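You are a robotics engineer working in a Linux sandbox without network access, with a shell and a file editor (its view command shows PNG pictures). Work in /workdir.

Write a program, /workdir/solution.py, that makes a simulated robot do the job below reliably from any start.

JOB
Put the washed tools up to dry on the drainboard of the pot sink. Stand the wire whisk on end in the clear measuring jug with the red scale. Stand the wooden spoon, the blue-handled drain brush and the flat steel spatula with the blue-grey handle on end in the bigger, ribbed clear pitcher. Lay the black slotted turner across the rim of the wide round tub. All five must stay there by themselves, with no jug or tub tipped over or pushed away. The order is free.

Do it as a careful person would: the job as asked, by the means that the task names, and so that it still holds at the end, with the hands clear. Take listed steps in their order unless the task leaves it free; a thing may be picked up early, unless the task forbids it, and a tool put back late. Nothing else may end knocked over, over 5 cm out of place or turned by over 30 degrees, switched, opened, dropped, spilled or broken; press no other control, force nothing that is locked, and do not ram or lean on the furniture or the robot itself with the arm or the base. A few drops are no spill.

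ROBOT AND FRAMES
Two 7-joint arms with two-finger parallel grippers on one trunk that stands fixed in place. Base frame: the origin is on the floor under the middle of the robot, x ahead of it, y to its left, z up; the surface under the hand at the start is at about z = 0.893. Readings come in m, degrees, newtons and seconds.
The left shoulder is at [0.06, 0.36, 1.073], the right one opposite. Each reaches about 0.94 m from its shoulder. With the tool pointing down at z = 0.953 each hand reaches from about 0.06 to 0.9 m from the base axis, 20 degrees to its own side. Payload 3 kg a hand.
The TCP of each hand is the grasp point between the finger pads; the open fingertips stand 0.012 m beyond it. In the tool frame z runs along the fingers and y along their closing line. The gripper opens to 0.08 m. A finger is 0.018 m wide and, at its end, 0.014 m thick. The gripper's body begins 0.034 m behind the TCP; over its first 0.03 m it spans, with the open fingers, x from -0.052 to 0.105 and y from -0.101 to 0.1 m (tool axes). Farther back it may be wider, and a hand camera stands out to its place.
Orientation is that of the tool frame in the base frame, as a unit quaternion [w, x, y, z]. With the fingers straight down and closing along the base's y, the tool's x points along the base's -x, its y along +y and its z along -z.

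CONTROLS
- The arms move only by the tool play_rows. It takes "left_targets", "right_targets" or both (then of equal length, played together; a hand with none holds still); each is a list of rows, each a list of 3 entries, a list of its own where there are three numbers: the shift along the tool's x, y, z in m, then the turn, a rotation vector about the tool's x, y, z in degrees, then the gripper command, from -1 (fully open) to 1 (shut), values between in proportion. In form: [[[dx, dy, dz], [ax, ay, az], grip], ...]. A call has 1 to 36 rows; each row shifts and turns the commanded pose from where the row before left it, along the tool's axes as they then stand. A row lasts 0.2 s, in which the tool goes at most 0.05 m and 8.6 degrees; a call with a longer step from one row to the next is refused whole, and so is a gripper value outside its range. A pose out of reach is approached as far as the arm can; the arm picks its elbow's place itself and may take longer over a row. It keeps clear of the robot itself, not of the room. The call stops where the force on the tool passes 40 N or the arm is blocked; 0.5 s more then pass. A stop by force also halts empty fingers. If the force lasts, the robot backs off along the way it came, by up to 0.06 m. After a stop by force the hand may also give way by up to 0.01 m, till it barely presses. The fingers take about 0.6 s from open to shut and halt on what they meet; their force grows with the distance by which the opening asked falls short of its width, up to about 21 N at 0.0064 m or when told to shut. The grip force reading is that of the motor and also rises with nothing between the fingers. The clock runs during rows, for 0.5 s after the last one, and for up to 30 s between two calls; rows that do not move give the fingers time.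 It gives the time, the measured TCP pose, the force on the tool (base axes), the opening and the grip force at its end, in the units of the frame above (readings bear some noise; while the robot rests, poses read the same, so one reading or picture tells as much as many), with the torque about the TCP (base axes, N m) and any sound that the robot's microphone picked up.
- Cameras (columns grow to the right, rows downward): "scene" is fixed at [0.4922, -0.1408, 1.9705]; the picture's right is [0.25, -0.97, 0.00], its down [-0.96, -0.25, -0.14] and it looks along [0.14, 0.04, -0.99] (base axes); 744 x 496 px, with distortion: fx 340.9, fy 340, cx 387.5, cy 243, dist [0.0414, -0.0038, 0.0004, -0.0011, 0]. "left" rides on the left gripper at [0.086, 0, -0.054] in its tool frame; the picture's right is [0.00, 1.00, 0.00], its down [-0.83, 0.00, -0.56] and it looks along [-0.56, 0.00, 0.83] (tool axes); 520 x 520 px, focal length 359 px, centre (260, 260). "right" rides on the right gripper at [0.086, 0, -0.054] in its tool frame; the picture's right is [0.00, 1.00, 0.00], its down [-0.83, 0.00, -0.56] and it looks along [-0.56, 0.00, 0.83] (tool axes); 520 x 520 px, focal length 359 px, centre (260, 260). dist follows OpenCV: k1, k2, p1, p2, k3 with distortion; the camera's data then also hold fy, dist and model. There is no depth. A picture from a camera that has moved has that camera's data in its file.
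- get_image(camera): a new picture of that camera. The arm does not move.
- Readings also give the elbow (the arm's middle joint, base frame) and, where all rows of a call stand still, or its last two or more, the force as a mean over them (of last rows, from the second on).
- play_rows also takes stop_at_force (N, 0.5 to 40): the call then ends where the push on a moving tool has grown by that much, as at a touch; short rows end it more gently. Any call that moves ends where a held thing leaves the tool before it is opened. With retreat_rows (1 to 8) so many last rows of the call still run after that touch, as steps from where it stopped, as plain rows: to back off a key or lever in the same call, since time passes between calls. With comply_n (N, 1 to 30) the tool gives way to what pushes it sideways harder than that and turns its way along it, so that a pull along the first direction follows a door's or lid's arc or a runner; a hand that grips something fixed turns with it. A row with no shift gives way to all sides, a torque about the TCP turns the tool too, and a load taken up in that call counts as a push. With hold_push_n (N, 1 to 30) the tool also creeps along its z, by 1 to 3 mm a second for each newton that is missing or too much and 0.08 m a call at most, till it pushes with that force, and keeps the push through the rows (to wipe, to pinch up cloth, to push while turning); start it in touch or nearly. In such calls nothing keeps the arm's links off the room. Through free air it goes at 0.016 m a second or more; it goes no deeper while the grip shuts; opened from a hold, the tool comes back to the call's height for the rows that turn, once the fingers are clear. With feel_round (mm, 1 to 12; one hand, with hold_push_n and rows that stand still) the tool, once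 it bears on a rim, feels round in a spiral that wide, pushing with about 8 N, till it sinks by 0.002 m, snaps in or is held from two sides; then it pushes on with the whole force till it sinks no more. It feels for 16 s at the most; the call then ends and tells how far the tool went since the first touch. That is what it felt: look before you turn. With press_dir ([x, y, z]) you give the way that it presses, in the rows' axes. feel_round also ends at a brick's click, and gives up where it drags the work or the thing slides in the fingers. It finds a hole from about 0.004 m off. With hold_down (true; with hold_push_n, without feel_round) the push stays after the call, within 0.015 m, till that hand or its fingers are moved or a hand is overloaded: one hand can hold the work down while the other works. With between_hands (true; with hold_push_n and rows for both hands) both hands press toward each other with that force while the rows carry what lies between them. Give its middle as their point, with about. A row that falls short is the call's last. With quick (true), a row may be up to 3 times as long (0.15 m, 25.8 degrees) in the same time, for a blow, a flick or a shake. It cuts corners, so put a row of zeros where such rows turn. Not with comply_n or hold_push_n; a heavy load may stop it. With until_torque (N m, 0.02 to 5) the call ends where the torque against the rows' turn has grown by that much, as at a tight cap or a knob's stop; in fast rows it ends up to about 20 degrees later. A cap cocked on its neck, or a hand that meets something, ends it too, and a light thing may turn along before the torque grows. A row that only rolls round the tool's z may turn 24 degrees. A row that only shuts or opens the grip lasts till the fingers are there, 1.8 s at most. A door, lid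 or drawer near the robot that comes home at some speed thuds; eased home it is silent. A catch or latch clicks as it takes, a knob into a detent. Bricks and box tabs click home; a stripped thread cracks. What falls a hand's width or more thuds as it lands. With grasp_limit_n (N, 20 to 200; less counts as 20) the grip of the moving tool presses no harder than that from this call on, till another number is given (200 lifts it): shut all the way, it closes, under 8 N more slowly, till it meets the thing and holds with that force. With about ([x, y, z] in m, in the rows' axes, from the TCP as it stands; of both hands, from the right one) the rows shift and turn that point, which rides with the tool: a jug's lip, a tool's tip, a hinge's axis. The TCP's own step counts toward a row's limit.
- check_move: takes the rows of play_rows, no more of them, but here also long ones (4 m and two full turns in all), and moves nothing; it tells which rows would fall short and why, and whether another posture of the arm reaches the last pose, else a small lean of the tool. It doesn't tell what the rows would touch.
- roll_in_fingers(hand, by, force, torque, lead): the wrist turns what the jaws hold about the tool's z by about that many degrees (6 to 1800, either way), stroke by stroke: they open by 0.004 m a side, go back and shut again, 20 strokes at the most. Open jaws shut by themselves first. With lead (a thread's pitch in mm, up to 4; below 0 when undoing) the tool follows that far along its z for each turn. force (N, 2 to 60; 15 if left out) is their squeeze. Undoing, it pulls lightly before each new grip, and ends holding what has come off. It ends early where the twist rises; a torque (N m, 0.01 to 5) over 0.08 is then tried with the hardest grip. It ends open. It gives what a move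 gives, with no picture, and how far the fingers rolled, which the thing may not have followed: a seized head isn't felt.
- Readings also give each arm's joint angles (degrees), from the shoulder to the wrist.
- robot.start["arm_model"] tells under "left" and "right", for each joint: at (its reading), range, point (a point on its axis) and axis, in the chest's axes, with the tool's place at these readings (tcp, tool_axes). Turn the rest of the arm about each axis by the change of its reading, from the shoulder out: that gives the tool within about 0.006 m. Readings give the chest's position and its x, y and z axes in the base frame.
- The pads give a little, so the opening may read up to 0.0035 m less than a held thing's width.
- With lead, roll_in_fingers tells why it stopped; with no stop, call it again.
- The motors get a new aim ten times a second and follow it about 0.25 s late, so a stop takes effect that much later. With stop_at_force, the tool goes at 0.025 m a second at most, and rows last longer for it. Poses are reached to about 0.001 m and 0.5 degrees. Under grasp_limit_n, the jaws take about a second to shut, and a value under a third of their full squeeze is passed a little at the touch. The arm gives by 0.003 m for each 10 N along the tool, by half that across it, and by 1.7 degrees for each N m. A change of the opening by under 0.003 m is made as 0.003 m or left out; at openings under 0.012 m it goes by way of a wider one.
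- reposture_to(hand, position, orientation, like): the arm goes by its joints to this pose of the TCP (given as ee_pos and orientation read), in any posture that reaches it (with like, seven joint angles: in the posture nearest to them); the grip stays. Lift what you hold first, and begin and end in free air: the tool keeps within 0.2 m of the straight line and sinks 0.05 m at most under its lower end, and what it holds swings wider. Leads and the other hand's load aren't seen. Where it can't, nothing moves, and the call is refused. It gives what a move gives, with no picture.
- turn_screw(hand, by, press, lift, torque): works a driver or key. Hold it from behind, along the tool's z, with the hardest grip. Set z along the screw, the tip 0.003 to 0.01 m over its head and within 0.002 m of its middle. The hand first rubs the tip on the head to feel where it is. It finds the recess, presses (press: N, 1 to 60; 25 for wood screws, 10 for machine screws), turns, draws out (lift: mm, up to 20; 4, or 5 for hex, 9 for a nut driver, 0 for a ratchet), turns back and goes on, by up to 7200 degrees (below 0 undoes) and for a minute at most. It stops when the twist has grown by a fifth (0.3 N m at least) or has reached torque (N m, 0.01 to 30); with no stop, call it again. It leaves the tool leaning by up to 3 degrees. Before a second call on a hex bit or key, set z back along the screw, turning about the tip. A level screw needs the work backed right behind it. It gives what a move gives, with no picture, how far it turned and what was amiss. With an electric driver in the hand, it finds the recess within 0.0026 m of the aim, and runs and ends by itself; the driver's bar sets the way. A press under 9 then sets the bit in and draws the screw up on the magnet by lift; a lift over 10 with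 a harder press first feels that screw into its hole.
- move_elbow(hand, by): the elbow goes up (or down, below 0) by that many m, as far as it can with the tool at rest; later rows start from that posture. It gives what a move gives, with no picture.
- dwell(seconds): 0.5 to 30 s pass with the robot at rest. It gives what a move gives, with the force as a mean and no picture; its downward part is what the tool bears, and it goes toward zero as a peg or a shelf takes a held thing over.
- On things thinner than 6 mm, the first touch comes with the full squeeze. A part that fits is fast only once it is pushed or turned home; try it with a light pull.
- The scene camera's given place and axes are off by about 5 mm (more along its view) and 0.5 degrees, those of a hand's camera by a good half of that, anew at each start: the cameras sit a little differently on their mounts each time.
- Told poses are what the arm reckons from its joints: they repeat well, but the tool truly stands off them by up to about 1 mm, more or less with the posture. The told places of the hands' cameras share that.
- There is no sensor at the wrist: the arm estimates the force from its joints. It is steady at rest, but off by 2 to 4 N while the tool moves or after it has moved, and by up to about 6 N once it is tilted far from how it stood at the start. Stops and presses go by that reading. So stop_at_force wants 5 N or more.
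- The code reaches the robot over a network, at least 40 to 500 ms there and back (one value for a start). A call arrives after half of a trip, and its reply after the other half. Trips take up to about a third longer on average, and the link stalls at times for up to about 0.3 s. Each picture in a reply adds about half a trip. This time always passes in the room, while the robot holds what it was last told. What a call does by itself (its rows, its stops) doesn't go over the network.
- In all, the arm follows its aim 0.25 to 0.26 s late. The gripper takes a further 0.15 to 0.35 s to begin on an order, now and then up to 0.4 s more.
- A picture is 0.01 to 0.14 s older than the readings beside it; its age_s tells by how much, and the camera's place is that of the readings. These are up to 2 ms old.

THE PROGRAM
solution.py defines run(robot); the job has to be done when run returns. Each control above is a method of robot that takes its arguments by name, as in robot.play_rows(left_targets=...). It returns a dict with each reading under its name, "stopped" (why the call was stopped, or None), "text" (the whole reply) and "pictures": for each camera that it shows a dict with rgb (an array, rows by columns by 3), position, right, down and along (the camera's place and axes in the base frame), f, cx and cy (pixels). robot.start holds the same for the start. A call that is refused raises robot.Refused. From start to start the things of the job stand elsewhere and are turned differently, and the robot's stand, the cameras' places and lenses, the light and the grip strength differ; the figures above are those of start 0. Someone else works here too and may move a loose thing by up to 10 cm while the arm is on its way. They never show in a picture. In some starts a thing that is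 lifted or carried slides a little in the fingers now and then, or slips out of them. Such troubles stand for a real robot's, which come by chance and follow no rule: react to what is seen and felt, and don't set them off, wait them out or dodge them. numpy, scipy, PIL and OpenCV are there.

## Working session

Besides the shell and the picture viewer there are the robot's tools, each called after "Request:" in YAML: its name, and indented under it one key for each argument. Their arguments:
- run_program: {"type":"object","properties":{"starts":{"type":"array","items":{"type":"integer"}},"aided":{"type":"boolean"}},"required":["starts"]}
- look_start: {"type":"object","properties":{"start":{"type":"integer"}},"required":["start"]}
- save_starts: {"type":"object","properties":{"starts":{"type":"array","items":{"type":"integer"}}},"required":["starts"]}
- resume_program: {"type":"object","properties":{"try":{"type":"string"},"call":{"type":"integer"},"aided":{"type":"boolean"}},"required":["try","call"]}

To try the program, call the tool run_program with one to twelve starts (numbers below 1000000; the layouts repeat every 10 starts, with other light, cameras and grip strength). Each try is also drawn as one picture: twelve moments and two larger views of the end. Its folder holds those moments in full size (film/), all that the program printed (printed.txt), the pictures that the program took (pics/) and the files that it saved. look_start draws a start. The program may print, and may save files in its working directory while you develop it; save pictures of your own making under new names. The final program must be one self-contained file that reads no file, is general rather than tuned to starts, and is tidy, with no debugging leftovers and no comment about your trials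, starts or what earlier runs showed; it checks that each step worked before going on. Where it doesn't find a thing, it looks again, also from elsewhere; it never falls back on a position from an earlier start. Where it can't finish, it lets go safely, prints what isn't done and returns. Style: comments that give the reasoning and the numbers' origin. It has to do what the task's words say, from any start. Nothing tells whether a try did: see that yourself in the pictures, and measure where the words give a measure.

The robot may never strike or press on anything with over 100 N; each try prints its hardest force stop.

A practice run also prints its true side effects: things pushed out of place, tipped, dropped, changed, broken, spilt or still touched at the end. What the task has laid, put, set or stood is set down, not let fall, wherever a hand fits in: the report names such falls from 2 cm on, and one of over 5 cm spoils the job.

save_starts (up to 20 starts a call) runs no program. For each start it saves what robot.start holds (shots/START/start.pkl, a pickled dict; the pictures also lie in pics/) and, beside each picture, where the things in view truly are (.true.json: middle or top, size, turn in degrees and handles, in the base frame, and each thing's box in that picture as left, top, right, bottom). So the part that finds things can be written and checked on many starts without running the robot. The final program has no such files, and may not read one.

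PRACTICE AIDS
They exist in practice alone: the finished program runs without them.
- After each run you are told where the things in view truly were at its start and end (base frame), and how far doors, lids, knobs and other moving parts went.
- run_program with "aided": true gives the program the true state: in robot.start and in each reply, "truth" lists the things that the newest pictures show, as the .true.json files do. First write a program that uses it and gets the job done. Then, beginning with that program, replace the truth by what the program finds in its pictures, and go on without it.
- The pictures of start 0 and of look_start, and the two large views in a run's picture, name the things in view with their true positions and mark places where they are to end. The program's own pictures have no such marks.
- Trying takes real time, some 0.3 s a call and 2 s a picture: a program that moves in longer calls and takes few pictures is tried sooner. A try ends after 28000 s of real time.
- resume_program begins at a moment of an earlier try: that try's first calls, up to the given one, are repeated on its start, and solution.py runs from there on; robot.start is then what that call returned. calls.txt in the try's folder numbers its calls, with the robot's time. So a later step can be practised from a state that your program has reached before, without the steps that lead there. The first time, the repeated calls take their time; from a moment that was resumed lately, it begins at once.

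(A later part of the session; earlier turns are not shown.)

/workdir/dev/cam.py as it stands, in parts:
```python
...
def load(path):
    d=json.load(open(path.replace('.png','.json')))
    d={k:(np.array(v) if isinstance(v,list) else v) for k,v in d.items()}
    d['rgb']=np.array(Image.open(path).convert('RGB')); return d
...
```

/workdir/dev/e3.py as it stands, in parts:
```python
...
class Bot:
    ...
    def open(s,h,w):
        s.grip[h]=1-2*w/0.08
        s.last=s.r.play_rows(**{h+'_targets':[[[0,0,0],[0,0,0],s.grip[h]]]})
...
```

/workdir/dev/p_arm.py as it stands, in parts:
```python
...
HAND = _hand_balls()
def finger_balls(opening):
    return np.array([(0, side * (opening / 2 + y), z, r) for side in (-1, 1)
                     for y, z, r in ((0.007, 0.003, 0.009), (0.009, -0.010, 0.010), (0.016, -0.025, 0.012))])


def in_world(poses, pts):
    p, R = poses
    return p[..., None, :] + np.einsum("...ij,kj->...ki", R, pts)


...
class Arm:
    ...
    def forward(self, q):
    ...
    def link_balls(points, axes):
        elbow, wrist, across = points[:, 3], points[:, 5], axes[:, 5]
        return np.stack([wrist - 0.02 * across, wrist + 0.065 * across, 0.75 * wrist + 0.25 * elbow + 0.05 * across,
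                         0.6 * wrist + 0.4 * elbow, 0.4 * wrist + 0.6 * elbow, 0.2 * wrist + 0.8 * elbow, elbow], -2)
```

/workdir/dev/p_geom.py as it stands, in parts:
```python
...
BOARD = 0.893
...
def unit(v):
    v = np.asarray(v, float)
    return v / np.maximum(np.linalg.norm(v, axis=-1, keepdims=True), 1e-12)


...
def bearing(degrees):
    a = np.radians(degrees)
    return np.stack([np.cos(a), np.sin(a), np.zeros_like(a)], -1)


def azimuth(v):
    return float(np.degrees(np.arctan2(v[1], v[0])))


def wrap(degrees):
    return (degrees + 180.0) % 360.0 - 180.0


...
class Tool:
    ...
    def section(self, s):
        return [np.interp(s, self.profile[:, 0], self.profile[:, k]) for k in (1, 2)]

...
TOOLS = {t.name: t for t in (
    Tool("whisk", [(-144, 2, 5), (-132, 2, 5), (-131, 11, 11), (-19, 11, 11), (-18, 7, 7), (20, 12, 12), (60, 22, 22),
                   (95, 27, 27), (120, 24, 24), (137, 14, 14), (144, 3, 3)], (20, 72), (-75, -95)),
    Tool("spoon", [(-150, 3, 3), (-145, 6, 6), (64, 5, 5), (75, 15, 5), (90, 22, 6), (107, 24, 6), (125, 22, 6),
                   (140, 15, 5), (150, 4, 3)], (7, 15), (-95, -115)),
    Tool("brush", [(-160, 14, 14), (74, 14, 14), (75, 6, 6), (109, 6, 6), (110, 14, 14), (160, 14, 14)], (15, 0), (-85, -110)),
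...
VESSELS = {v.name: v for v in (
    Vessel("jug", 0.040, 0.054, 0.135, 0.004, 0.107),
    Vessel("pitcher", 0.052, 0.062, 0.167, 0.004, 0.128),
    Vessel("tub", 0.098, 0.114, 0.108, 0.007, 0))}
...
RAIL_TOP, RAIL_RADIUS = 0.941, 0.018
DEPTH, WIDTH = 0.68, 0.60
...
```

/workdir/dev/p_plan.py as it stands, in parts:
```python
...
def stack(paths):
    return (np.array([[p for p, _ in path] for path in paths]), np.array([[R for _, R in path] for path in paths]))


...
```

```bash
cd /workdir/dev && cat > p_see.py <<'EOF'


def ramp(x, low, high):
    return np.clip((x - low) / (high - low), 0, 1)


def blur(image, sigma):
    return cv2.GaussianBlur(image, (0, 0), sigma)


class View:
    def __init__(self, picture, robot_balls=()):
        self.pic = picture
        self.place = np.asarray(picture["position"], float)
        self.axes = np.array([picture["right"], picture["down"], picture["along"]], float).T
        log = np.log(blur(picture["rgb"].astype(np.float32), 0.8) + 12)
        grey = log.mean(2)
        free = np.ones(grey.shape, np.float32)
        for ball in robot_balls:
            depth = (ball[:3] - self.place) @ self.axes[:, 2]
            if depth > 1.5 * ball[3]:
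                u, v = self.project(ball[:3])
                if max(abs(u), abs(v)) < 2000:
                    cv2.circle(free, (int(u), int(v)), int(picture["f"] * ball[3] / depth), 0, -1)
        self.free = free

        warm, green = log[..., 0] - log[..., 2], log[..., 1] - (log[..., 0] + log[..., 2]) / 2
        steel = (grey > np.percentile(grey, 35)) & (grey < max(5.5, np.percentile(grey, 60)))
        warm, green = warm - np.median(warm[steel]), green - np.median(green[steel])

        gx, gy = (cv2.Sobel(blur(log, 0.6), cv2.CV_32F, *d) / 8 for d in ((1, 0), (0, 1)))
        lx, ly = gx.mean(2), gy.mean(2)
        grain = np.percentile(np.hypot(lx, ly), 30)
        faint = np.dstack([lx * lx - ly * ly, 2 * lx * ly]) / (lx * lx + ly * ly + (2.5 * grain) ** 2)[..., None]
        power = (gx * gx + gy * gy).mean(2)
        bold = np.dstack([(gx * gx - gy * gy).mean(2), 2 * (gx * gy).mean(2)]) / (power + 0.04 ** 2)[..., None]
        around = cv2.morphologyEx(grey, cv2.MORPH_CLOSE, np.ones((41, 41), np.uint8))
        plain = 1 - ramp(np.abs(warm - 0.01), 0.07, 0.14)
        maps = {
            "faint": faint, "bold": bold,
            "wood": ramp(warm, 0.22, 0.38) * ramp(green, -0.06, -0.01) * (1 - 0.6 * ramp(warm, 0.85, 1.05)),
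            "bristle": ramp(warm, 0.3, 0.8) * ramp(green, -0.06, -0.01),
            "navy": ramp(-warm, 0.15, 0.30),
            "slate": ramp(-warm, 0.06, 0.13) * (1 - ramp(-warm, 0.26, 0.36)),
            "black": ramp(around - grey, 0.15, 0.40) * plain,
            "wire": ramp(blur(np.abs(grey - cv2.medianBlur(grey, 5)) + np.sqrt(power), 1.0), 0.015, 0.05) * plain,
            "red": ramp(blur(-green, 1.5), 0.03, 0.09) * ramp(blur(warm, 1.5), 0.02, 0.10)}
        self.maps = {k: (m * (free if m.ndim == 2 else free[..., None])).astype(np.float32) for k, m in maps.items()}
        self.blurred = {}

    def project(self, pts):
        local = (pts - self.place) @ self.axes
        xy = local[..., :2] / np.maximum(local[..., 2:], 0.01)
        pic = self.pic
        if pic.get("dist") is not None:
            k1, k2, p1, p2, k3 = pic["dist"]
            x, y = xy[..., 0], xy[..., 1]
            r2 = np.minimum(x * x + y * y, 3)
            gain = 1 + r2 * (k1 + r2 * (k2 + r2 * k3))
            xy = np.stack([x * gain + 2 * p1 * x * y + p2 * (r2 + 2 * x * x), y * gain + p1 * (r2 + 2 * y * y) + 2 * p2 * x * y], -1)
        return xy * (pic["f"], pic.get("fy", pic["f"])) + (pic["cx"] - 0.5, pic["cy"] - 0.5)

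    def sample(self, name, uv, sigma):
        if (name, sigma) not in self.blurred:
            self.blurred[name, sigma] = self.free if name == "free" else blur(self.maps[name], sigma)
        uv = np.clip(uv, -9, 9999).astype(np.float32)
        return cv2.remap(self.blurred[name, sigma], uv, None, cv2.INTER_LINEAR, borderValue=0)

    def along(self, name, lines, sigma):
        """How well the picture's edges follow each piece of the polylines (fits, lines, points, 3): -1 to 1."""
        uv = self.project(lines)
        d = np.diff(uv, axis=2).reshape(len(uv), -1, 2)
        field = self.sample(name, ((uv[:, :, 1:] + uv[:, :, :-1]) / 2).reshape(len(uv), -1, 2), sigma)
        dx, dy = d[..., 0], d[..., 1]
        return (field[..., 0] * (dy * dy - dx * dx) - field[..., 1] * 2 * dx * dy) / (dx * dx + dy * dy + 0.3)

    def seen(self, pts):
        return self.sample("free", self.project(pts)[None], 0).mean()


RNG = np.random.default_rng(0)


def refine(score, x, spread, rounds=6, n=240):
    """Cross-entropy search for the top of score near x."""
    x, shape = np.array(x, float), np.diag(np.square(spread, dtype=float))
    best, top = x, -np.inf
    for _ in range(rounds):
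        trials = RNG.multivariate_normal(x, shape, n, method="cholesky")
        trials[0], trials[1] = best, x
        values = score(trials)
        order = np.argsort(-values)[:n // 10]
        best, top = trials[order[0]], values[order[0]]
        x = trials[order].mean(0)
        shape = 0.8 * np.atleast_2d(np.cov(trials[order].T)) + 0.2 * shape
    return best, float(top)


def peaks(score, trials, scale, count):
    """The best trials that differ from each other by more than scale."""
    values = np.concatenate([score(trials[k:k + 3000]) for k in range(0, len(trials), 3000)])
    found = []
    for _ in range(count):
        k = np.argmax(values)
        if values[k] == -np.inf:
            break
        found.append(trials[k])
        values[(np.abs(trials - trials[k]) < scale).all(1)] = -np.inf
    return found


def grid(*ranges):
    return np.stack(np.meshgrid(*ranges, indexing="ij"), -1).reshape(-1, len(ranges))


def board_grid(corner, step, margin):
    x, y = corner
    return grid(np.arange(x + margin, x + DEPTH - margin, step), np.arange(y - WIDTH + margin - 0.02, y - margin, step))


def find_corner(views):
    t = np.linspace(0, 1, 16)[:, None]
    rail, r = RAIL_TOP - RAIL_RADIUS, RAIL_RADIUS
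    ends = [((d, -0.04, rail), (d, -WIDTH, rail)) for d in (-r, r)]
    ends += [((0.04, d, rail), (DEPTH - 0.04, d, rail)) for d in (-r, r)]
    ends += [((DEPTH, -0.04, BOARD + 0.004), (DEPTH, -WIDTH, BOARD + 0.004)), ((0.05, -WIDTH - 0.005, BOARD), (0.58, -WIDTH - 0.005, BOARD))]
    lines = np.array([np.array(a) + t * (np.array(b) - a) for a, b in ends])

    def score(xy):
        placed = lines + np.pad(xy, ((0, 0), (0, 1)))[:, None, None]
        return np.mean([v.along("bold", placed, 1.5).mean(1) for v in views], 0)

    start = peaks(score, grid(np.arange(0.05, 0.5, 0.006), np.arange(0, 0.6, 0.006)), 0.03, 1)[0]
    return refine(score, start, (0.005, 0.005), 3)


def ring(radius, z, degrees):
    return np.asarray(radius)[..., None] * bearing(degrees) + np.asarray(z)[..., None] * Z


HANDLES = {"pitcher": [(68, 153), (95, 152), (112, 135), (119, 100), (115, 70), (100, 42), (75, 28), (60, 28)],
           "jug": [(58, 113), (72, 115), (85, 114), (96, 100), (99, 80), (100, 60), (100, 45), (100, 28)]}


def vessel_score(views, vessel, fits, sigma):
    """fits: rows of x, y and, if it is to count, the handle's azimuth."""
    origin = np.column_stack([fits[:, :2], np.full(len(fits), BOARD)])[:, None, None]
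    turn = np.linspace(0, 360, 33)
    circles = origin + np.stack([ring(vessel.rim + 0.001, vessel.height, turn), ring(vessel.base - 0.001, vessel.floor, turn)])
    flare = (vessel.rim - vessel.base) / vessel.height
    total = 0
    for view in views:
        to_camera = view.place - origin[:, 0, 0]
        reach = np.hypot(to_camera[:, 0], to_camera[:, 1])
        half = np.degrees(np.arccos(np.clip((vessel.base + flare * to_camera[:, 2]) / reach, 0, 1)))
        sides = np.degrees(np.arctan2(to_camera[:, 1], to_camera[:, 0]))[:, None] + half[:, None] * (-1, 1)
        z = np.linspace(0.01, vessel.height - 0.01, 7)
        walls = origin + ring(vessel.base + flare * z, z, sides[..., None] + 0 * z)
        total += 0.75 * view.along("faint", circles, sigma).mean(1) + 0.25 * view.along("faint", walls, sigma).mean(1)
        if fits.shape[1] < 3 or not vessel.handle:
            continue
        yaw = fits[:, 2, None, None]
        r, z = np.array(HANDLES[vessel.name]).T / 1000
        total += 0.25 * view.along("faint", origin + ring(r, z, yaw + 0 * z), 2.0).mean(1)
        if vessel.name == "pitcher":
            z = np.linspace(0.025, 0.13, 4)
            ribs = origin + ring(vessel.base + flare * z + 0.001, z, yaw + np.arange(0, 360, 22.5)[:, None] + 0 * z)
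            total += 0.6 * view.along("faint", ribs, sigma).mean(1)
        z = np.linspace(0.035, 0.118, 5)
        scale = origin + ring(0.040 + 0.11 * z, z, yaw + np.array([-110, -97, -84])[:, None] + 0 * z)
        red = view.sample("red", view.project(scale).reshape(len(fits), -1, 2), 1.5).mean(1)
        total += 0.4 * red if vessel.name == "jug" else -0.2 * red
    return total / len(views)


def find_vessel(views, vessel, spots):
    found = []
    for xy in peaks(lambda f: vessel_score(views, vessel, f, 2.0), spots, 0.02, 6):
        xy, _ = refine(lambda f: vessel_score(views, vessel, f, 1.2), xy, (0.004, 0.004), 2, 80)
        turns = np.column_stack([np.tile(xy, (120, 1)), np.arange(0, 360, 3)])
        start = turns[np.argmax(vessel_score(views, vessel, turns, 1.2))]
        found.append(refine(lambda f: vessel_score(views, vessel, f, 1.0), start, (0.003, 0.003, 3), 3, 100))
    return sorted(found, key=lambda f: -f[1])


COLOURS = {"whisk": [("wire", -130, 140)], "spoon": [("wood", -150, 150)], "brush": [("navy", -160, 75), ("bristle", 110, 160)],
           "spatula": [("slate", -177, -37)], "turner": [("black", -164, 163)]}


def outline_of(tool):
    """The profile, closed at both ends and cut into pieces of 18 mm at most."""
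    corners = np.vstack([(-tool.half, 0, 0), tool.profile, (tool.half, 0, 0)])
    rows = [corners[0]]
    for a, b in zip(corners, corners[1:]):
        n = int(np.ceil(np.linalg.norm(b - a) / 0.018))
        rows += [a + (b - a) * k / n for k in range(1, n + 1)]
    return np.array(rows)


def tool_score(views, tool, c, A, sigma):
    """c (fits, 3), A (fits, 3, 3): the tool's middles and axes."""
    outline = outline_of(tool)
    weight = np.linalg.norm(np.diff(outline, axis=0), axis=1).clip(0.004)
    shares = (-1, 1, -0.45, 0.45) if tool.name == "whisk" else (-1, 1)
    weight = np.tile(weight, len(shares)) / weight.sum() / len(shares)
    axis, total = A[:, None, :, 0], 0
    for view in views:
        across = unit(np.cross(A[:, :, 0], c - view.place))
        flat, thick = (np.einsum("ij,ij->i", across, A[:, :, k])[:, None] for k in (1, 2))

        def points(s, w, t, shares, beyond=0.0):
            half = np.hypot(w * flat, t * thick) + beyond
            return np.stack([c[:, None] + s[:, None] * axis + (k * half)[..., None] * across[:, None] for k in shares], 1)

        def colour(name, pts):
            return view.sample(name, view.project(pts).reshape(len(c), -1, 2), sigma).mean(1)

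        total += 0.5 * view.along("bold", points(*outline.T, shares), sigma) @ weight
        length = sum(b - a for _, a, b in COLOURS[tool.name])
        for name, a, b in COLOURS[tool.name]:
            s = np.linspace(a + 4, b - 4, 14) / 1000
            ends = np.array([a - 12, a - 6, b + 6, b + 12]) / 1000
            match = (colour(name, points(s, *tool.section(s), (-0.5, 0.5)))
                     - 0.8 * colour(name, points(s, *tool.section(s), (-1, 1), 0.006))
                     - 0.2 * colour(name, points(ends, 0 * ends, 0 * ends, (0,))))
            total += 0.5 * match * (b - a) / length
    return total / len(views)


def lying_poses(tool, fits):
    """fits: rows of x, y, yaw and, if it is not flat on the board, the rise of its two ends."""
    rise = np.abs(fits[:, 3:5]) if fits.shape[1] > 3 else np.zeros((len(fits), 2))
    slope = tool.rest[1] + (rise[:, 1] - rise[:, 0]) / (2 * tool.half)
    A = Rot.from_euler("ZY", np.column_stack([np.radians(fits[:, 2]), -np.arcsin(np.clip(slope, -0.9, 0.9))])).as_matrix()
    return np.column_stack([fits[:, :2], BOARD + tool.rest[0] + rise.mean(1)]), A


def find_lying(views, tool, spots):
    name, a, b = COLOURS[tool.name][0]
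    anchors = np.column_stack([spots, np.full(len(spots), BOARD + tool.rest[0])])
    strength = sum(v.sample(name, v.project(anchors)[None], 1.5)[0] for v in views)
    anchors = spots[np.argsort(-strength)[:500 if name in ("wire", "black") else 200]]
    yaws = np.arange(0, 360, 6.0)
    middle = {"whisk": -0.075, "turner": -0.105}.get(tool.name, (a + b) / 2000)
    trials = np.concatenate([np.column_stack([anchors - middle * bearing(yaw)[:2], np.full(len(anchors), yaw)]) for yaw in yaws])

    def score(fits, sigma):
        return tool_score(views, tool, *lying_poses(tool, fits), sigma)

    found = []
    for start in peaks(lambda f: score(f, 2.5), trials, (0.03, 0.03, 20), 4):
        x, _ = refine(lambda f: score(f, 2.0), start, (0.01, 0.01, 3), 3, 150)
        found.append(refine(lambda f: score(f, 1.0), x, (0.004, 0.004, 1), 3, 150))
    return sorted(found, key=lambda f: -f[1])
EOF
python3 - <<'EOF'
import re
s=open('/workdir/dev/p_geom.py').read()
s=s.replace("np.stack([np.cos(a), np.sin(a), np.zeros_like(a)], -1)","np.stack([np.cos(a), np.sin(a), np.zeros_like(a)], -1)")
open('/workdir/dev/p_geom.py','w').write(s)
EOF
cat > tr.py <<'EOF'
NAMES={'whisk':'whisk','spoon':'wooden spoon','brush':'drain brush','spatula':'grey-handled spatula','turner':'turner'}
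def true_state(t):
    T={o['name']:o for o in t}; out={}
    for n,a in (('jug','measure sink'),('pitcher','pitcher sink')):
        if a in T: out[n]=np.array([*T[a]['top'][:2],T[a]['yaw']])
    if 'round tub' in T: out['tub']=np.array([*T['round tub']['centre'][:2],0])
    for n,m in NAMES.items():
        if m in T:
            o=T[m]; out[n]=np.array([*o['centre'][:2],o['yaw']+(90 if n=='brush' else 180 if n=='spatula' else 0)])
    return out
EOF
cat > /tmp/t.py <<'EOF'
import sys,pickle,json,time
exec(''.join(open('/workdir/dev/'+f).read() for f in ('p_geom.py','p_arm.py','p_see.py','tr.py')))
np.set_printoptions(linewidth=200,suppress=True,precision=1)
def balls(st):
    out=[]
    for h in ('left','right'):
        arm=Arm(st,h); p,R,pts,ax=arm.forward(arm.q0[None]); hb=np.vstack([HAND,finger_balls(0.08)])
        out+=[np.c_[in_world((p[0],R[0]),hb[:,:3]),hb[:,3]],np.c_[arm.link_balls(pts,ax)[0],Arm.LINK_RADII]]
    return np.vstack(out)
for s in range(20):
    st=pickle.load(open(f'/workdir/shots/{s}/start.pkl','rb')); T=true_state(json.load(open(f'/workdir/shots/{s%10}/pics/000_scene.true.json'))['things'])
    t=time.time(); V=[View(st['pictures'][c],balls(st)) for c in ('scene','left','right')]
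    c,sc=find_corner(V); o=f"{s} corner {(c-T['spatula'][:2]-(-0.264,0.263))*1000} {sc:.2f}"
    for n,v in VESSELS.items():
        f=find_vessel(V,v,board_grid(c,0.006,v.base)); e=f[0][0]-T[n]; alt=[x[1] for x in f if np.hypot(*(x[0]-f[0][0])[:2])>0.03]
        o+=f" | {n} {e[0]*1000:.0f},{e[1]*1000:.0f},{wrap(e[2]):.0f} {f[0][1]:.2f}/{max(alt+[0]):.2f}"
    o+=f' {time.time()-t:.0f}s\n    '; t=time.time()
    for n,v in TOOLS.items():
        f=find_lying(V,v,board_grid(c,0.006,0.015)); e=f[0][0]-T[n]; alt=[x[1] for x in f if np.hypot(*(x[0]-f[0][0])[:2])>0.03 or abs(wrap(x[0][2]-f[0][0][2]))>20]
        o+=f" | {n} {e[0]*1000:.0f},{e[1]*1000:.0f},{wrap(e[2]):.0f} {f[0][1]:.2f}/{max(alt+[0]):.2f}"
    print(o,f'{time.time()-t:.0f}s',flush=True)
    if s==9: break
EOF
python3 /tmp/t.py
```

```text
0 corner [ 6.  -3.9] 0.25 | jug -1,-1,-2 0.39/0.20 | pitcher -1,-1,-6 0.36/0.28 | tub -6,-1,2 0.42/0.00 1s
     | whisk 500,237,-92 0.28/0.28 | spoon -1,-4,2 0.27/0.19 | brush 0,-4,2 0.30/0.22 | spatula 3,-0,-1 0.36/0.31 | turner 3,-5,-170 0.20/0.15 4s
1 corner [ 8.1 -4.8] 0.21 | jug -5,-6,-1 0.42/0.26 | pitcher -4,-6,-6 0.39/0.28 | tub -5,-0,0 0.28/0.21 1s
     | whisk 482,-35,96 0.25/0.24 | spoon -0,-4,1 0.25/0.18 | brush 1,-5,1 0.29/0.20 | spatula 0,-4,1 0.33/0.28 | turner 0,-9,-1 0.29/0.17 3s
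2 corner [-2.1  1.8] 0.24 | jug 1,3,2 0.41/0.23 | pitcher -9,12,3 0.39/0.27 | tub -8,5,-3 0.39/0.14 1s
     | whisk 451,-125,-94 0.26/0.24 | spoon -0,5,-1 0.37/0.22 | brush -5,6,-1 0.35/0.24 | spatula -1,7,-1 0.40/0.34 | turner -6,3,-3 0.26/0.20 3s
3 corner [7. 0.] 0.28 | jug -4,-2,-6 0.46/0.24 | pitcher -2,2,-6 0.49/0.27 | tub -8,6,2 0.41/0.16 1s
     | whisk 483,-4,72 0.31/0.29 | spoon -1,4,-0 0.33/0.00 | brush -2,4,0 0.45/0.34 | spatula 1,3,-1 0.64/0.55 | turner -2,4,-1 0.45/0.31 3s
4 corner [ 1.  -7.9] 0.28 | jug -7,-0,-3 0.48/0.22 | pitcher -0,1,-4 0.34/0.30 | tub -8,-7,-2 0.22/0.16 1s
     | whisk 92,121,3 0.31/0.27 | spoon 0,-5,-0 0.29/0.21 | brush -1,-9,0 0.35/0.29 | spatula 0,-10,-0 0.42/0.40 | turner -7,-10,1 0.33/0.21 3s
5 corner [ 7.9 -0.6] 0.20 | jug -1,3,-0 0.47/0.25 | pitcher 0,2,-1 0.54/0.21 | tub -1,2,5 0.37/0.14 1s
     | whisk 505,65,93 0.31/0.30 | spoon 5,8,-3 0.09/0.07 | brush 173,-99,0 0.11/0.11 | spatula 3,7,-1 0.54/0.52 | turner 2,7,-1 0.29/0.19 3s
6 corner [ 7.1 -1.5] 0.25 | jug -2,0,-5 0.56/0.21 | pitcher 1,-0,-0 0.49/0.24 | tub -6,1,1 0.34/0.14 1s
     | whisk 372,474,180 0.26/0.24 | spoon -4,-1,1 0.32/0.28 | brush -7,2,-0 0.38/0.30 | spatula 4,1,-0 0.61/0.55 | turner 307,357,179 0.20/0.17 4s
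7 corner [-3.4 -0.6] 0.23 | jug 1,-1,-1 0.47/0.21 | pitcher 1,6,1 0.41/0.24 | tub -4,2,-1 0.32/0.00 1s
     | whisk 376,498,-3 0.26/0.25 | spoon 5,0,-1 0.20/0.13 | brush 2,4,0 0.30/0.23 | spatula -4,5,-0 0.38/0.33 | turner 326,351,-5 0.20/0.18 3s
8 corner [ 9.4 -1. ] 0.26 | jug 3,4,4 0.43/0.23 | pitcher 4,5,-1 0.54/0.24 | tub 3,-1,-1 0.36/0.14 1s
     | whisk 512,-141,-87 0.32/0.30 | spoon 8,2,-1 0.16/0.10 | brush 5,-0,-0 0.23/0.16 | spatula 5,1,0 0.41/0.36 | turner 5,2,0 0.28/0.19 3s
9 corner [11.  -4.2] 0.25 | jug -2,1,8 0.58/0.25 | pitcher 1,-0,-1 0.51/0.24 | tub -0,-6,-1 0.41/0.14 1s
     | whisk 503,-11,89 0.27/0.26 | spoon 2,-2,-1 0.37/0.23 | brush -1,-3,-0 0.38/0.26 | spatula 3,-2,0 0.62/0.55 | turner 435,355,2 0.16/0.15 3s
```

```bash
cd /workdir; ls -la . dev runs shots | head -80; cat dev/p_geom.py
```

```text
.:
total 52
drwxr-xr-x  7 agent agent  4096 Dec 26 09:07 .
drwxr-xr-x 22 root  root   4096 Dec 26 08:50 ..
drwxr-xr-x  2 agent agent  4096 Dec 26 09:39 dev
drwxr-xr-x  2 agent agent  4096 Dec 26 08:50 pics
drwxr-xr-x  6 agent agent  4096 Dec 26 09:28 runs
drwxr-xr-x 22 agent agent  4096 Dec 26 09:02 shots
-rw-r--r--  1 agent agent 20828 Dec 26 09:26 solution.py
drwxr-xr-x  3 agent agent  4096 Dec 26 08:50 start0

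dev:
total 80
drwxr-xr-x 2 agent agent  4096 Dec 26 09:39 .
drwxr-xr-x 7 agent agent  4096 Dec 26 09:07 ..
-rw-r--r-- 1 agent agent  1148 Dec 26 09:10 cam.py
-rw-r--r-- 1 agent agent  1504 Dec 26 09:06 e1.py
-rw-r--r-- 1 agent agent  1717 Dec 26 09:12 e2.py
-rw-r--r-- 1 agent agent  5762 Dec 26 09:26 e3.py
-rw-r--r-- 1 agent agent  3025 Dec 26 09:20 kin0.py
-rw-r--r-- 1 agent agent  2909 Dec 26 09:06 lib0.py
-rw-r--r-- 1 agent agent   705 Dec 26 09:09 mont.py
-rw-r--r-- 1 agent agent  3975 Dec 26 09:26 p_arm.py
-rw-r--r-- 1 agent agent  5478 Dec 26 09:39 p_geom.py
-rw-r--r-- 1 agent agent  5613 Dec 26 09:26 p_plan.py
-rw-r--r-- 1 agent agent 12701 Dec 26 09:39 p_see.py
-rw-r--r-- 1 agent agent   573 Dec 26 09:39 tr.py

runs:
total 24
drwxr-xr-x 6 agent agent 4096 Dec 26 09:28 .
drwxr-xr-x 7 agent agent 4096 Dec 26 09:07 ..
drwxr-xr-x 4 agent agent 4096 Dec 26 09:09 002_start3
drwxr-xr-x 4 agent agent 4096 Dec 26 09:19 003_start2
drwxr-xr-x 4 agent agent 4096 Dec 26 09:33 004_start0
drwxr-xr-x 4 agent agent 4096 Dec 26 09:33 004_start1

shots:
total 88
drwxr-xr-x 22 agent agent 4096 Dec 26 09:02 .
drwxr-xr-x  7 agent agent 4096 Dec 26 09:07 ..
drwxr-xr-x  3 agent agent 4096 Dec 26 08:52 0
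drwxr-xr-x  3 agent agent 4096 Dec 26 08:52 1
drwxr-xr-x  3 agent agent 4096 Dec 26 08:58 10
drwxr-xr-x  3 agent agent 4096 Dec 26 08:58 11
drwxr-xr-x  3 agent agent 4096 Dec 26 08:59 12
drwxr-xr-x  3 agent agent 4096 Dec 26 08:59 13
drwxr-xr-x  3 agent agent 4096 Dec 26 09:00 14
drwxr-xr-x  3 agent agent 4096 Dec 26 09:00 15
drwxr-xr-x  3 agent agent 4096 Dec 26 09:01 16
drwxr-xr-x  3 agent agent 4096 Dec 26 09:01 17
drwxr-xr-x  3 agent agent 4096 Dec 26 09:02 18
drwxr-xr-x  3 agent agent 4096 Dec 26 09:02 19
drwxr-xr-x  3 agent agent 4096 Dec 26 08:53 2
drwxr-xr-x  3 agent agent 4096 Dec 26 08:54 3
drwxr-xr-x  3 agent agent 4096 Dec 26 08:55 4
drwxr-xr-x  3 agent agent 4096 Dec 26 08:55 5
drwxr-xr-x  3 agent agent 4096 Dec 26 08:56 6
drwxr-xr-x  3 agent agent 4096 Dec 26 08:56 7
drwxr-xr-x  3 agent agent 4096 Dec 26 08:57 8
drwxr-xr-x  3 agent agent 4096 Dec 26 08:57 9
import itertools
import numpy as np
import cv2
from scipy.spatial.transform import Rotation as Rot

BOARD = 0.893
X, Y, Z = np.eye(3)
DOWN = np.diag([-1.0, 1.0, -1.0])


def unit(v):
    v = np.asarray(v, float)
    return v / np.maximum(np.linalg.norm(v, axis=-1, keepdims=True), 1e-12)


def rot(axis, degrees):
    return Rot.from_rotvec(unit(axis) * np.radians(degrees)).as_matrix()


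def bearing(degrees):
    a = np.radians(degrees)
    return np.stack([np.cos(a), np.sin(a), np.zeros_like(a)], -1)


def azimuth(v):
    return float(np.degrees(np.arctan2(v[1], v[0])))


def wrap(degrees):
    return (degrees + 180.0) % 360.0 - 180.0


def carry_over(a, b):
    """The smallest rotation that takes unit vector a to b."""
    return rot(np.cross(a, b), np.degrees(np.arccos(np.clip(a @ b, -1, 1))))


class Tool:
    def __init__(self, name, profile, rest, grip):
        self.name = name
        self.profile = np.array(profile, float) / 1000
        self.half = self.profile[-1, 0]
        self.rest = np.array(rest) / 1000
        self.grip = np.array(grip) / 1000
        self.s = np.linspace(-self.half, self.half, 31)
        w, t = self.section(self.s)
        a = np.linspace(0, 2 * np.pi, 8, endpoint=False)
        self.skin = np.stack([self.s[:, None] + 0 * a, w[:, None] * np.cos(a), t[:, None] * np.sin(a)], -1).reshape(-1, 3)

    def section(self, s):
        return [np.interp(s, self.profile[:, 0], self.profile[:, k]) for k in (1, 2)]

    def lying(self, x, y, yaw):
        height, slope = self.rest
        return np.array([x, y, BOARD + height]), rot(Z, yaw) @ rot(Y, -np.degrees(slope))

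    def balls(self, pose, n=16):
        s = np.linspace(-self.half + 0.008, self.half - 0.008, n)
        w, t = self.section(s)
        return pose[0] + s[:, None] * pose[1][:, 0], np.maximum(w, 0.008)


TOOLS = {t.name: t for t in (
    Tool("whisk", [(-144, 2, 5), (-132, 2, 5), (-131, 11, 11), (-19, 11, 11), (-18, 7, 7), (20, 12, 12), (60, 22, 22),
                   (95, 27, 27), (120, 24, 24), (137, 14, 14), (144, 3, 3)], (20, 72), (-75, -95)),
    Tool("spoon", [(-150, 3, 3), (-145, 6, 6), (64, 5, 5), (75, 15, 5), (90, 22, 6), (107, 24, 6), (125, 22, 6),
                   (140, 15, 5), (150, 4, 3)], (7, 15), (-95, -115)),
    Tool("brush", [(-160, 14, 14), (74, 14, 14), (75, 6, 6), (109, 6, 6), (110, 14, 14), (160, 14, 14)], (15, 0), (-85, -110)),
    Tool("spatula", [(-177, 12, 6), (-38, 12, 6), (-37, 6, 2), (108, 6, 2), (109, 23, 1.5), (177, 23, 1.5)], (5, -16), (-70, -95)),
    Tool("turner", [(-164, 4, 4), (-155, 11, 7), (-120, 12, 8), (-47, 8, 7), (-46, 5, 4), (64, 4, 4), (65, 18, 2),
                    (92, 35, 2), (155, 38, 2), (163, 30, 2)], (10, 0), (-62, -80)))}


class Vessel:
    def __init__(self, name, base, rim, height, floor, handle):
        self.name, self.base, self.rim, self.height, self.floor, self.handle = name, base, rim, height, floor, handle

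    def wall_gap(self, place, pts):
        r = np.hypot(pts[..., 0] - place[0], pts[..., 1] - place[1]) - self.base
        z = pts[..., 2] - BOARD
        dr = self.rim - self.base
        t = np.clip((r * dr + z * self.height) / (dr ** 2 + self.height ** 2), 0, 1)
        return np.hypot(r - t * dr, z - t * self.height) - 0.002


VESSELS = {v.name: v for v in (
    Vessel("jug", 0.040, 0.054, 0.135, 0.004, 0.107),
    Vessel("pitcher", 0.052, 0.062, 0.167, 0.004, 0.128),
    Vessel("tub", 0.098, 0.114, 0.108, 0.007, 0))}
HOME_OF = {"whisk": "jug", "spoon": "pitcher", "brush": "pitcher", "spatula": "pitcher", "turner": "tub"}
RAIL_TOP, RAIL_RADIUS = 0.941, 0.018
DEPTH, WIDTH = 0.68, 0.60


def segment_gap(pts, a, b):
    d = b - a
    t = np.clip((pts - a) @ d / (d @ d), 0, 1)
    return np.linalg.norm(pts - a - t[..., None] * d, axis=-1)


class World:
    def __init__(self):
        self.corner = None      # where the middles of the front and left rails meet
        self.vessels = {}       # name: (x, y, handle's azimuth)
        self.tools = {}         # name: (middle, axes)
        self.put = set()

    def furniture_gap(self, pts):
        x, y = self.corner
        c = np.array([x, y, RAIL_TOP - RAIL_RADIUS])
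        rails = np.minimum(segment_gap(pts, c, c - 2 * Y), segment_gap(pts, c, c + DEPTH * X)) - RAIL_RADIUS
        back = np.minimum(x + DEPTH - pts[..., 0] + np.clip(pts[..., 2] - 1.07, 0, 0.06), 1)
        return np.minimum(rails, back)

    def things_gap(self, pts, without=(), extra=()):
        gap = np.full(pts.shape[:-1], 1.0)
        for name, place in self.vessels.items():
            if name in without:
                continue
            v = VESSELS[name]
            gap = np.minimum(gap, v.wall_gap(place, pts))
            if v.handle:
                a = np.array([place[0], place[1], BOARD]) + bearing(place[2]) * (v.handle - 0.028)
                gap = np.minimum(gap, segment_gap(pts, a + 0.05 * Z, a + (v.height - 0.03) * Z) - 0.028)
        for name, (c, R) in self.tools.items():
            if name in without:
                continue
            tool = TOOLS[name]
            local = (pts - c) @ R
            s = np.clip(local[..., 0], -tool.half, tool.half)
            w, t = tool.section(s)
            side = np.hypot(np.maximum(np.abs(local[..., 1]) - (w - t).clip(0), 0), local[..., 2])
            gap = np.minimum(gap, np.hypot(np.maximum(side - t, 0), local[..., 0] - s))
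        for a, b, r in extra:
            gap = np.minimum(gap, segment_gap(pts, a, b) - r)
        return gap
```

```bash
cd /workdir; cat dev/p_arm.py dev/p_plan.py
```

```text
def _hand_balls():
    balls = [(x, y, z, 0.017) for x in (-0.010, 0.010) for y in np.linspace(-0.085, 0.085, 8) for z in (-0.051,)]
    balls += [(0, y, -0.078, 0.031) for y in np.linspace(-0.072, 0.072, 5)]
    balls += [(-0.040, 0, z, 0.020) for z in (-0.056, -0.076)]
    balls += [(0.093, 0, -0.070, 0.022), (0.060, 0, -0.088, 0.016)]
    balls += [(0, 0, z, 0.050) for z in (-0.135, -0.18, -0.22, -0.255)]
    balls += [(-0.055, -0.055, -0.14, 0.030)]
    return np.array(balls)


HAND = _hand_balls()


def finger_balls(opening):
    return np.array([(0, side * (opening / 2 + y), z, r) for side in (-1, 1)
                     for y, z, r in ((0.007, 0.003, 0.009), (0.009, -0.010, 0.010), (0.016, -0.025, 0.012))])


def in_world(poses, pts):
    p, R = poses
    return p[..., None, :] + np.einsum("...ij,kj->...ki", R, pts)


def between(a, b, n):
    """n poses from a (left out) to b along the straight line and the shortest turn."""
    t = np.arange(1, n + 1)[:, None] / n
    turn = Rot.from_matrix(a[1].T @ b[1]).as_rotvec()
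    return list(zip(a[0] + t * (b[0] - a[0]), a[1] @ Rot.from_rotvec(t * turn).as_matrix()))


def apart(a, b):
    return np.linalg.norm(b[0] - a[0]), np.degrees(Rot.from_matrix(a[1].T @ b[1]).magnitude())


class Arm:
    def __init__(self, start, side):
        m = start["arm_model"][side]
        chest, axes = np.array(start["chest position"]), np.array(start["chest axes"])
        self.q0 = np.radians(m["at"])
        self.low, self.high = np.radians(m["range"]).T
        self.low[3] = np.radians(29)
        self.points = np.array(m["point"]) @ axes + chest
        self.axes = unit(m["axis"]) @ axes
        self.tcp = np.array(m["tcp"]) @ axes + chest
        self.R0 = Rot.from_matrix((np.array(m["tool_axes"]) @ axes).T).as_matrix()
        self.K = np.array([np.cross(np.eye(3), a) for a in self.axes])

    def forward(self, q):
        d = (q - self.q0)[:, :, None, None]
        turns = np.eye(3) + np.sin(d) * self.K + (1 - np.cos(d)) * (self.K @ self.K)
        R, t = np.broadcast_to(np.eye(3), (len(q), 3, 3)), 0
        points, axes = [], []
        for i in range(7):
            points.append(R @ self.points[i] + t)
            axes.append(R @ self.axes[i])
            R = R @ turns[:, i]
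            t = points[-1] - R @ self.points[i]
        return R @ self.tcp + t, R @ self.R0, np.stack(points, 1), np.stack(axes, 1)

    def follow(self, q, p, R):
        """Joint paths for a batch of tool paths p (paths, steps, 3), R (paths, steps, 3, 3)."""
        q = np.tile(q, (len(p), 1)) if q.ndim == 1 else q
        out, joints, axes = [], [], []
        miss = np.zeros(len(p))
        for k in range(p.shape[1]):
            for _ in range(3):
                tcp, turn, points, ax = self.forward(q)
                e = np.concatenate([p[:, k] - tcp, 0.3 * Rot.from_matrix(R[:, k] @ turn.transpose(0, 2, 1)).as_rotvec()], 1)
                Jt = np.concatenate([np.cross(ax, tcp[:, None] - points), 0.3 * ax], 2)
                dq = (Jt @ np.linalg.solve(Jt.transpose(0, 2, 1) @ Jt + 1e-4 * np.eye(6), e[..., None]))[..., 0]
                q = q + dq * np.minimum(1, 0.3 / np.abs(dq).max(1, keepdims=True).clip(1e-9))
            miss = np.maximum(miss, np.linalg.norm(e, axis=1))
            out.append(q), joints.append(points), axes.append(ax)
        q = np.stack(out, 1)
        room = np.degrees(np.minimum(q - self.low, self.high - q).min((1, 2)))
        return q, np.where(miss < 0.004, room, -90.0), self.link_balls(np.stack(joints, 2), np.stack(axes, 2))

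    LINK_RADII = np.array([0.055, 0.06, 0.06, 0.06, 0.06, 0.065, 0.075])

    @staticmethod
    def link_balls(points, axes):
        elbow, wrist, across = points[:, 3], points[:, 5], axes[:, 5]
        return np.stack([wrist - 0.02 * across, wrist + 0.065 * across, 0.75 * wrist + 0.25 * elbow + 0.05 * across,
                         0.6 * wrist + 0.4 * elbow, 0.4 * wrist + 0.6 * elbow, 0.2 * wrist + 0.8 * elbow, elbow], -2)


def upright(heading):
    z = bearing(heading)
    return np.column_stack([Z, np.cross(z, Z), z])


def stack(paths):
    return (np.array([[p for p, _ in path] for path in paths]), np.array([[R for _, R in path] for path in paths]))


def chain(start, *legs):
    path = []
    for pose, n in legs:
        path += between(path[-1] if path else start, pose, n)
    return path


def swing(a, b, way, lift, n):
    """From pose a to b by a turn about the vertical (way: extra whole turns) and the tilt that is left."""
    a_yaw, b_yaw = azimuth(a[1][:, 1]), azimuth(b[1][:, 1])
    yaw = wrap(b_yaw - a_yaw) + 360 * way
    rest = between(a, (b[0], rot(Z, -yaw) @ b[1]), n)
    return [(p + lift * np.sin(np.pi * t) * Z, rot(Z, yaw * t) @ R) for (p, R), t in zip(rest, np.arange(1, n + 1) / n)]


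def ways_round(a, b):
    yaw = wrap(azimuth(b[1][:, 1]) - azimuth(a[1][:, 1]))
    return [0] if abs(yaw) < 60 else [0, -np.sign(yaw)]


def held_pose(hand, held):
    return hand[0] + hand[1] @ held[0], hand[1] @ held[1]


def hand_gap(world, poses, opening, without=(), extra=()):
    balls = np.vstack([HAND, finger_balls(opening)])
    pts = in_world(poses, balls[:, :3])
    gap = np.minimum(world.things_gap(pts, without, extra), world.furniture_gap(pts)) - balls[:, 3]
    body = pts[..., :len(HAND), 2] - HAND[:, 3] - BOARD
    return np.minimum(gap.min(-1), body.min(-1))


def load_gap(world, poses, tool, held, without=(), extra=()):
    pts = in_world(poses, held[0] + tool.skin[::3] @ held[1].T)
    gap = np.minimum(world.things_gap(pts, (tool.name, *without), extra), world.furniture_gap(pts))
    return np.minimum(gap, pts[..., 2] - BOARD).min(-1)


def links_gap(world, links, without=(), extra=()):
    gap = np.minimum(world.things_gap(links, without, extra), world.furniture_gap(links))
    return (np.minimum(gap, links[..., 2] - BOARD) - Arm.LINK_RADII).min((-1, -2))


def grasps(world, tool, either_way=False):
    c, A = world.tools[tool.name]
    found = []
    for s, sign in itertools.product(tool.grip, (-1, 1) if either_way else (-1,)):
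        best = None
        for roll in (0, 6, -6):
            R = rot(Z, azimuth(sign * A[:, 0]) + 180) @ DOWN @ rot(X, roll)
            width = 2 * tool.section(s)[0]
            opening = width + 0.022
            p = c + s * A[:, 0]
            z = max(p[2], BOARD + 0.0140 + abs(np.sin(np.radians(roll))) * (opening / 2 + 0.010))
            p = p + R[:, 2] * (z - p[2]) / R[2, 2]
            gap = hand_gap(world, (p + np.outer([0, 0.03, 0.07], Z), np.array([R] * 3)), opening, (tool.name,)).min()
            cost = 0.02 * abs(roll) + 300 * max(0, 0.007 - gap) + 10 * abs(s - tool.grip[0])
            if gap > 0.001 and (best is None or cost < best["cost"]):
                best = dict(pose=(p, R), opening=opening, width=width, cost=cost, held=(R.T @ (c - p), R.T @ A))
        if best:
            found.append(best)
    return found


FOOT_OUT = {"pitcher": 0.018, "jug": -0.008}


def standing(tool, held, vessel, place, heading, lean_to, out):
    """Hand poses with the tool's head on the vessel's floor: nearly upright, and leaning on the rim."""
    R0 = upright(heading) @ carry_over(held[1][:, 0], -X)
    skin = held[0] + tool.skin @ held[1].T
    pivot = held[0] + (tool.half - 0.02) * held[1][:, 0]
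    foot = np.array([place[0], place[1], 0]) + out * bearing(lean_to)
    angles = np.arange(0, 40.0)
    R = Rot.from_rotvec(np.radians(angles)[:, None] * bearing(lean_to + 90)).as_matrix() @ R0
    p = foot - R @ pivot
    p[:, 2] += BOARD + vessel.floor + 0.002 - in_world((p, R), skin)[..., 2].min(1)
    pts = in_world((p, R), skin)
    height = pts[..., 2] - BOARD
    room = np.interp(height, [0, vessel.height], [vessel.base, vessel.rim]) - 0.002 - np.hypot(pts[..., 0] - place[0], pts[..., 1] - place[1])
    room = np.where((height < vessel.height + 0.004) & (height > 0.07), room, 1).min(1)
    k = max(np.argmax(room < 0.001) - 1, 0)
    return (p[0], R[0]), (p[k], R[k]), angles[k]


def stands(world, tool, held, extra=()):
    vessel = VESSELS[HOME_OF[tool.name]]
    place = world.vessels[vessel.name]
    found = []
    others = [world.tools[n] for n in world.put if HOME_OF[n] == vessel.name]
    for heading, lean_to in itertools.product(range(-60, 121, 15), range(0, 360, 30)):
        if abs(wrap(lean_to - heading)) > 150:
            continue
        bottom, leaning, angle = standing(tool, held, vessel, place, heading, lean_to, FOOT_OUT[vessel.name])
        above = (bottom[0] + (vessel.height + 0.025) * Z, bottom[1])
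        before = (above[0] - 0.12 * bearing(heading), above[1])
        clear = (leaning[0] - 0.07 * leaning[1][:, 2] + 0.02 * Z, leaning[1])
        path = chain(before, (above, 4), (bottom, 5), (leaning, 3), (clear, 2))
        found.append(dict(heading=heading, lean_to=lean_to, angle=angle, before=before, above=above, bottom=bottom,
                          leaning=leaning, clear=clear, path=path))
    p, R = stack([f["path"] for f in found])
    hand = hand_gap(world, (p, R), 0.05, (tool.name,), extra).min(1)
    load = load_gap(world, (p[:, :12], R[:, :12]), tool, held, (vessel.name,) , extra)
    for f, h, l in zip(found, hand, load):
        f["gap"], f["load"] = h, l
        f["cost"] = 60 * max(0, 0.03 - h) + abs(wrap(f["lean_to"] - f["heading"])) / 180
        for c, A in others:
            f["cost"] += 3 * max(0, 120 - abs(wrap(f["lean_to"] - azimuth(-A[:, 0])))) / 90
        if len(others) < 2 and vessel.name == "pitcher":
            f["cost"] += 0.7 * (1 - np.cos(np.radians(f["lean_to"] - 20)))
    return [f for f in found if f["gap"] > 0.008]
```

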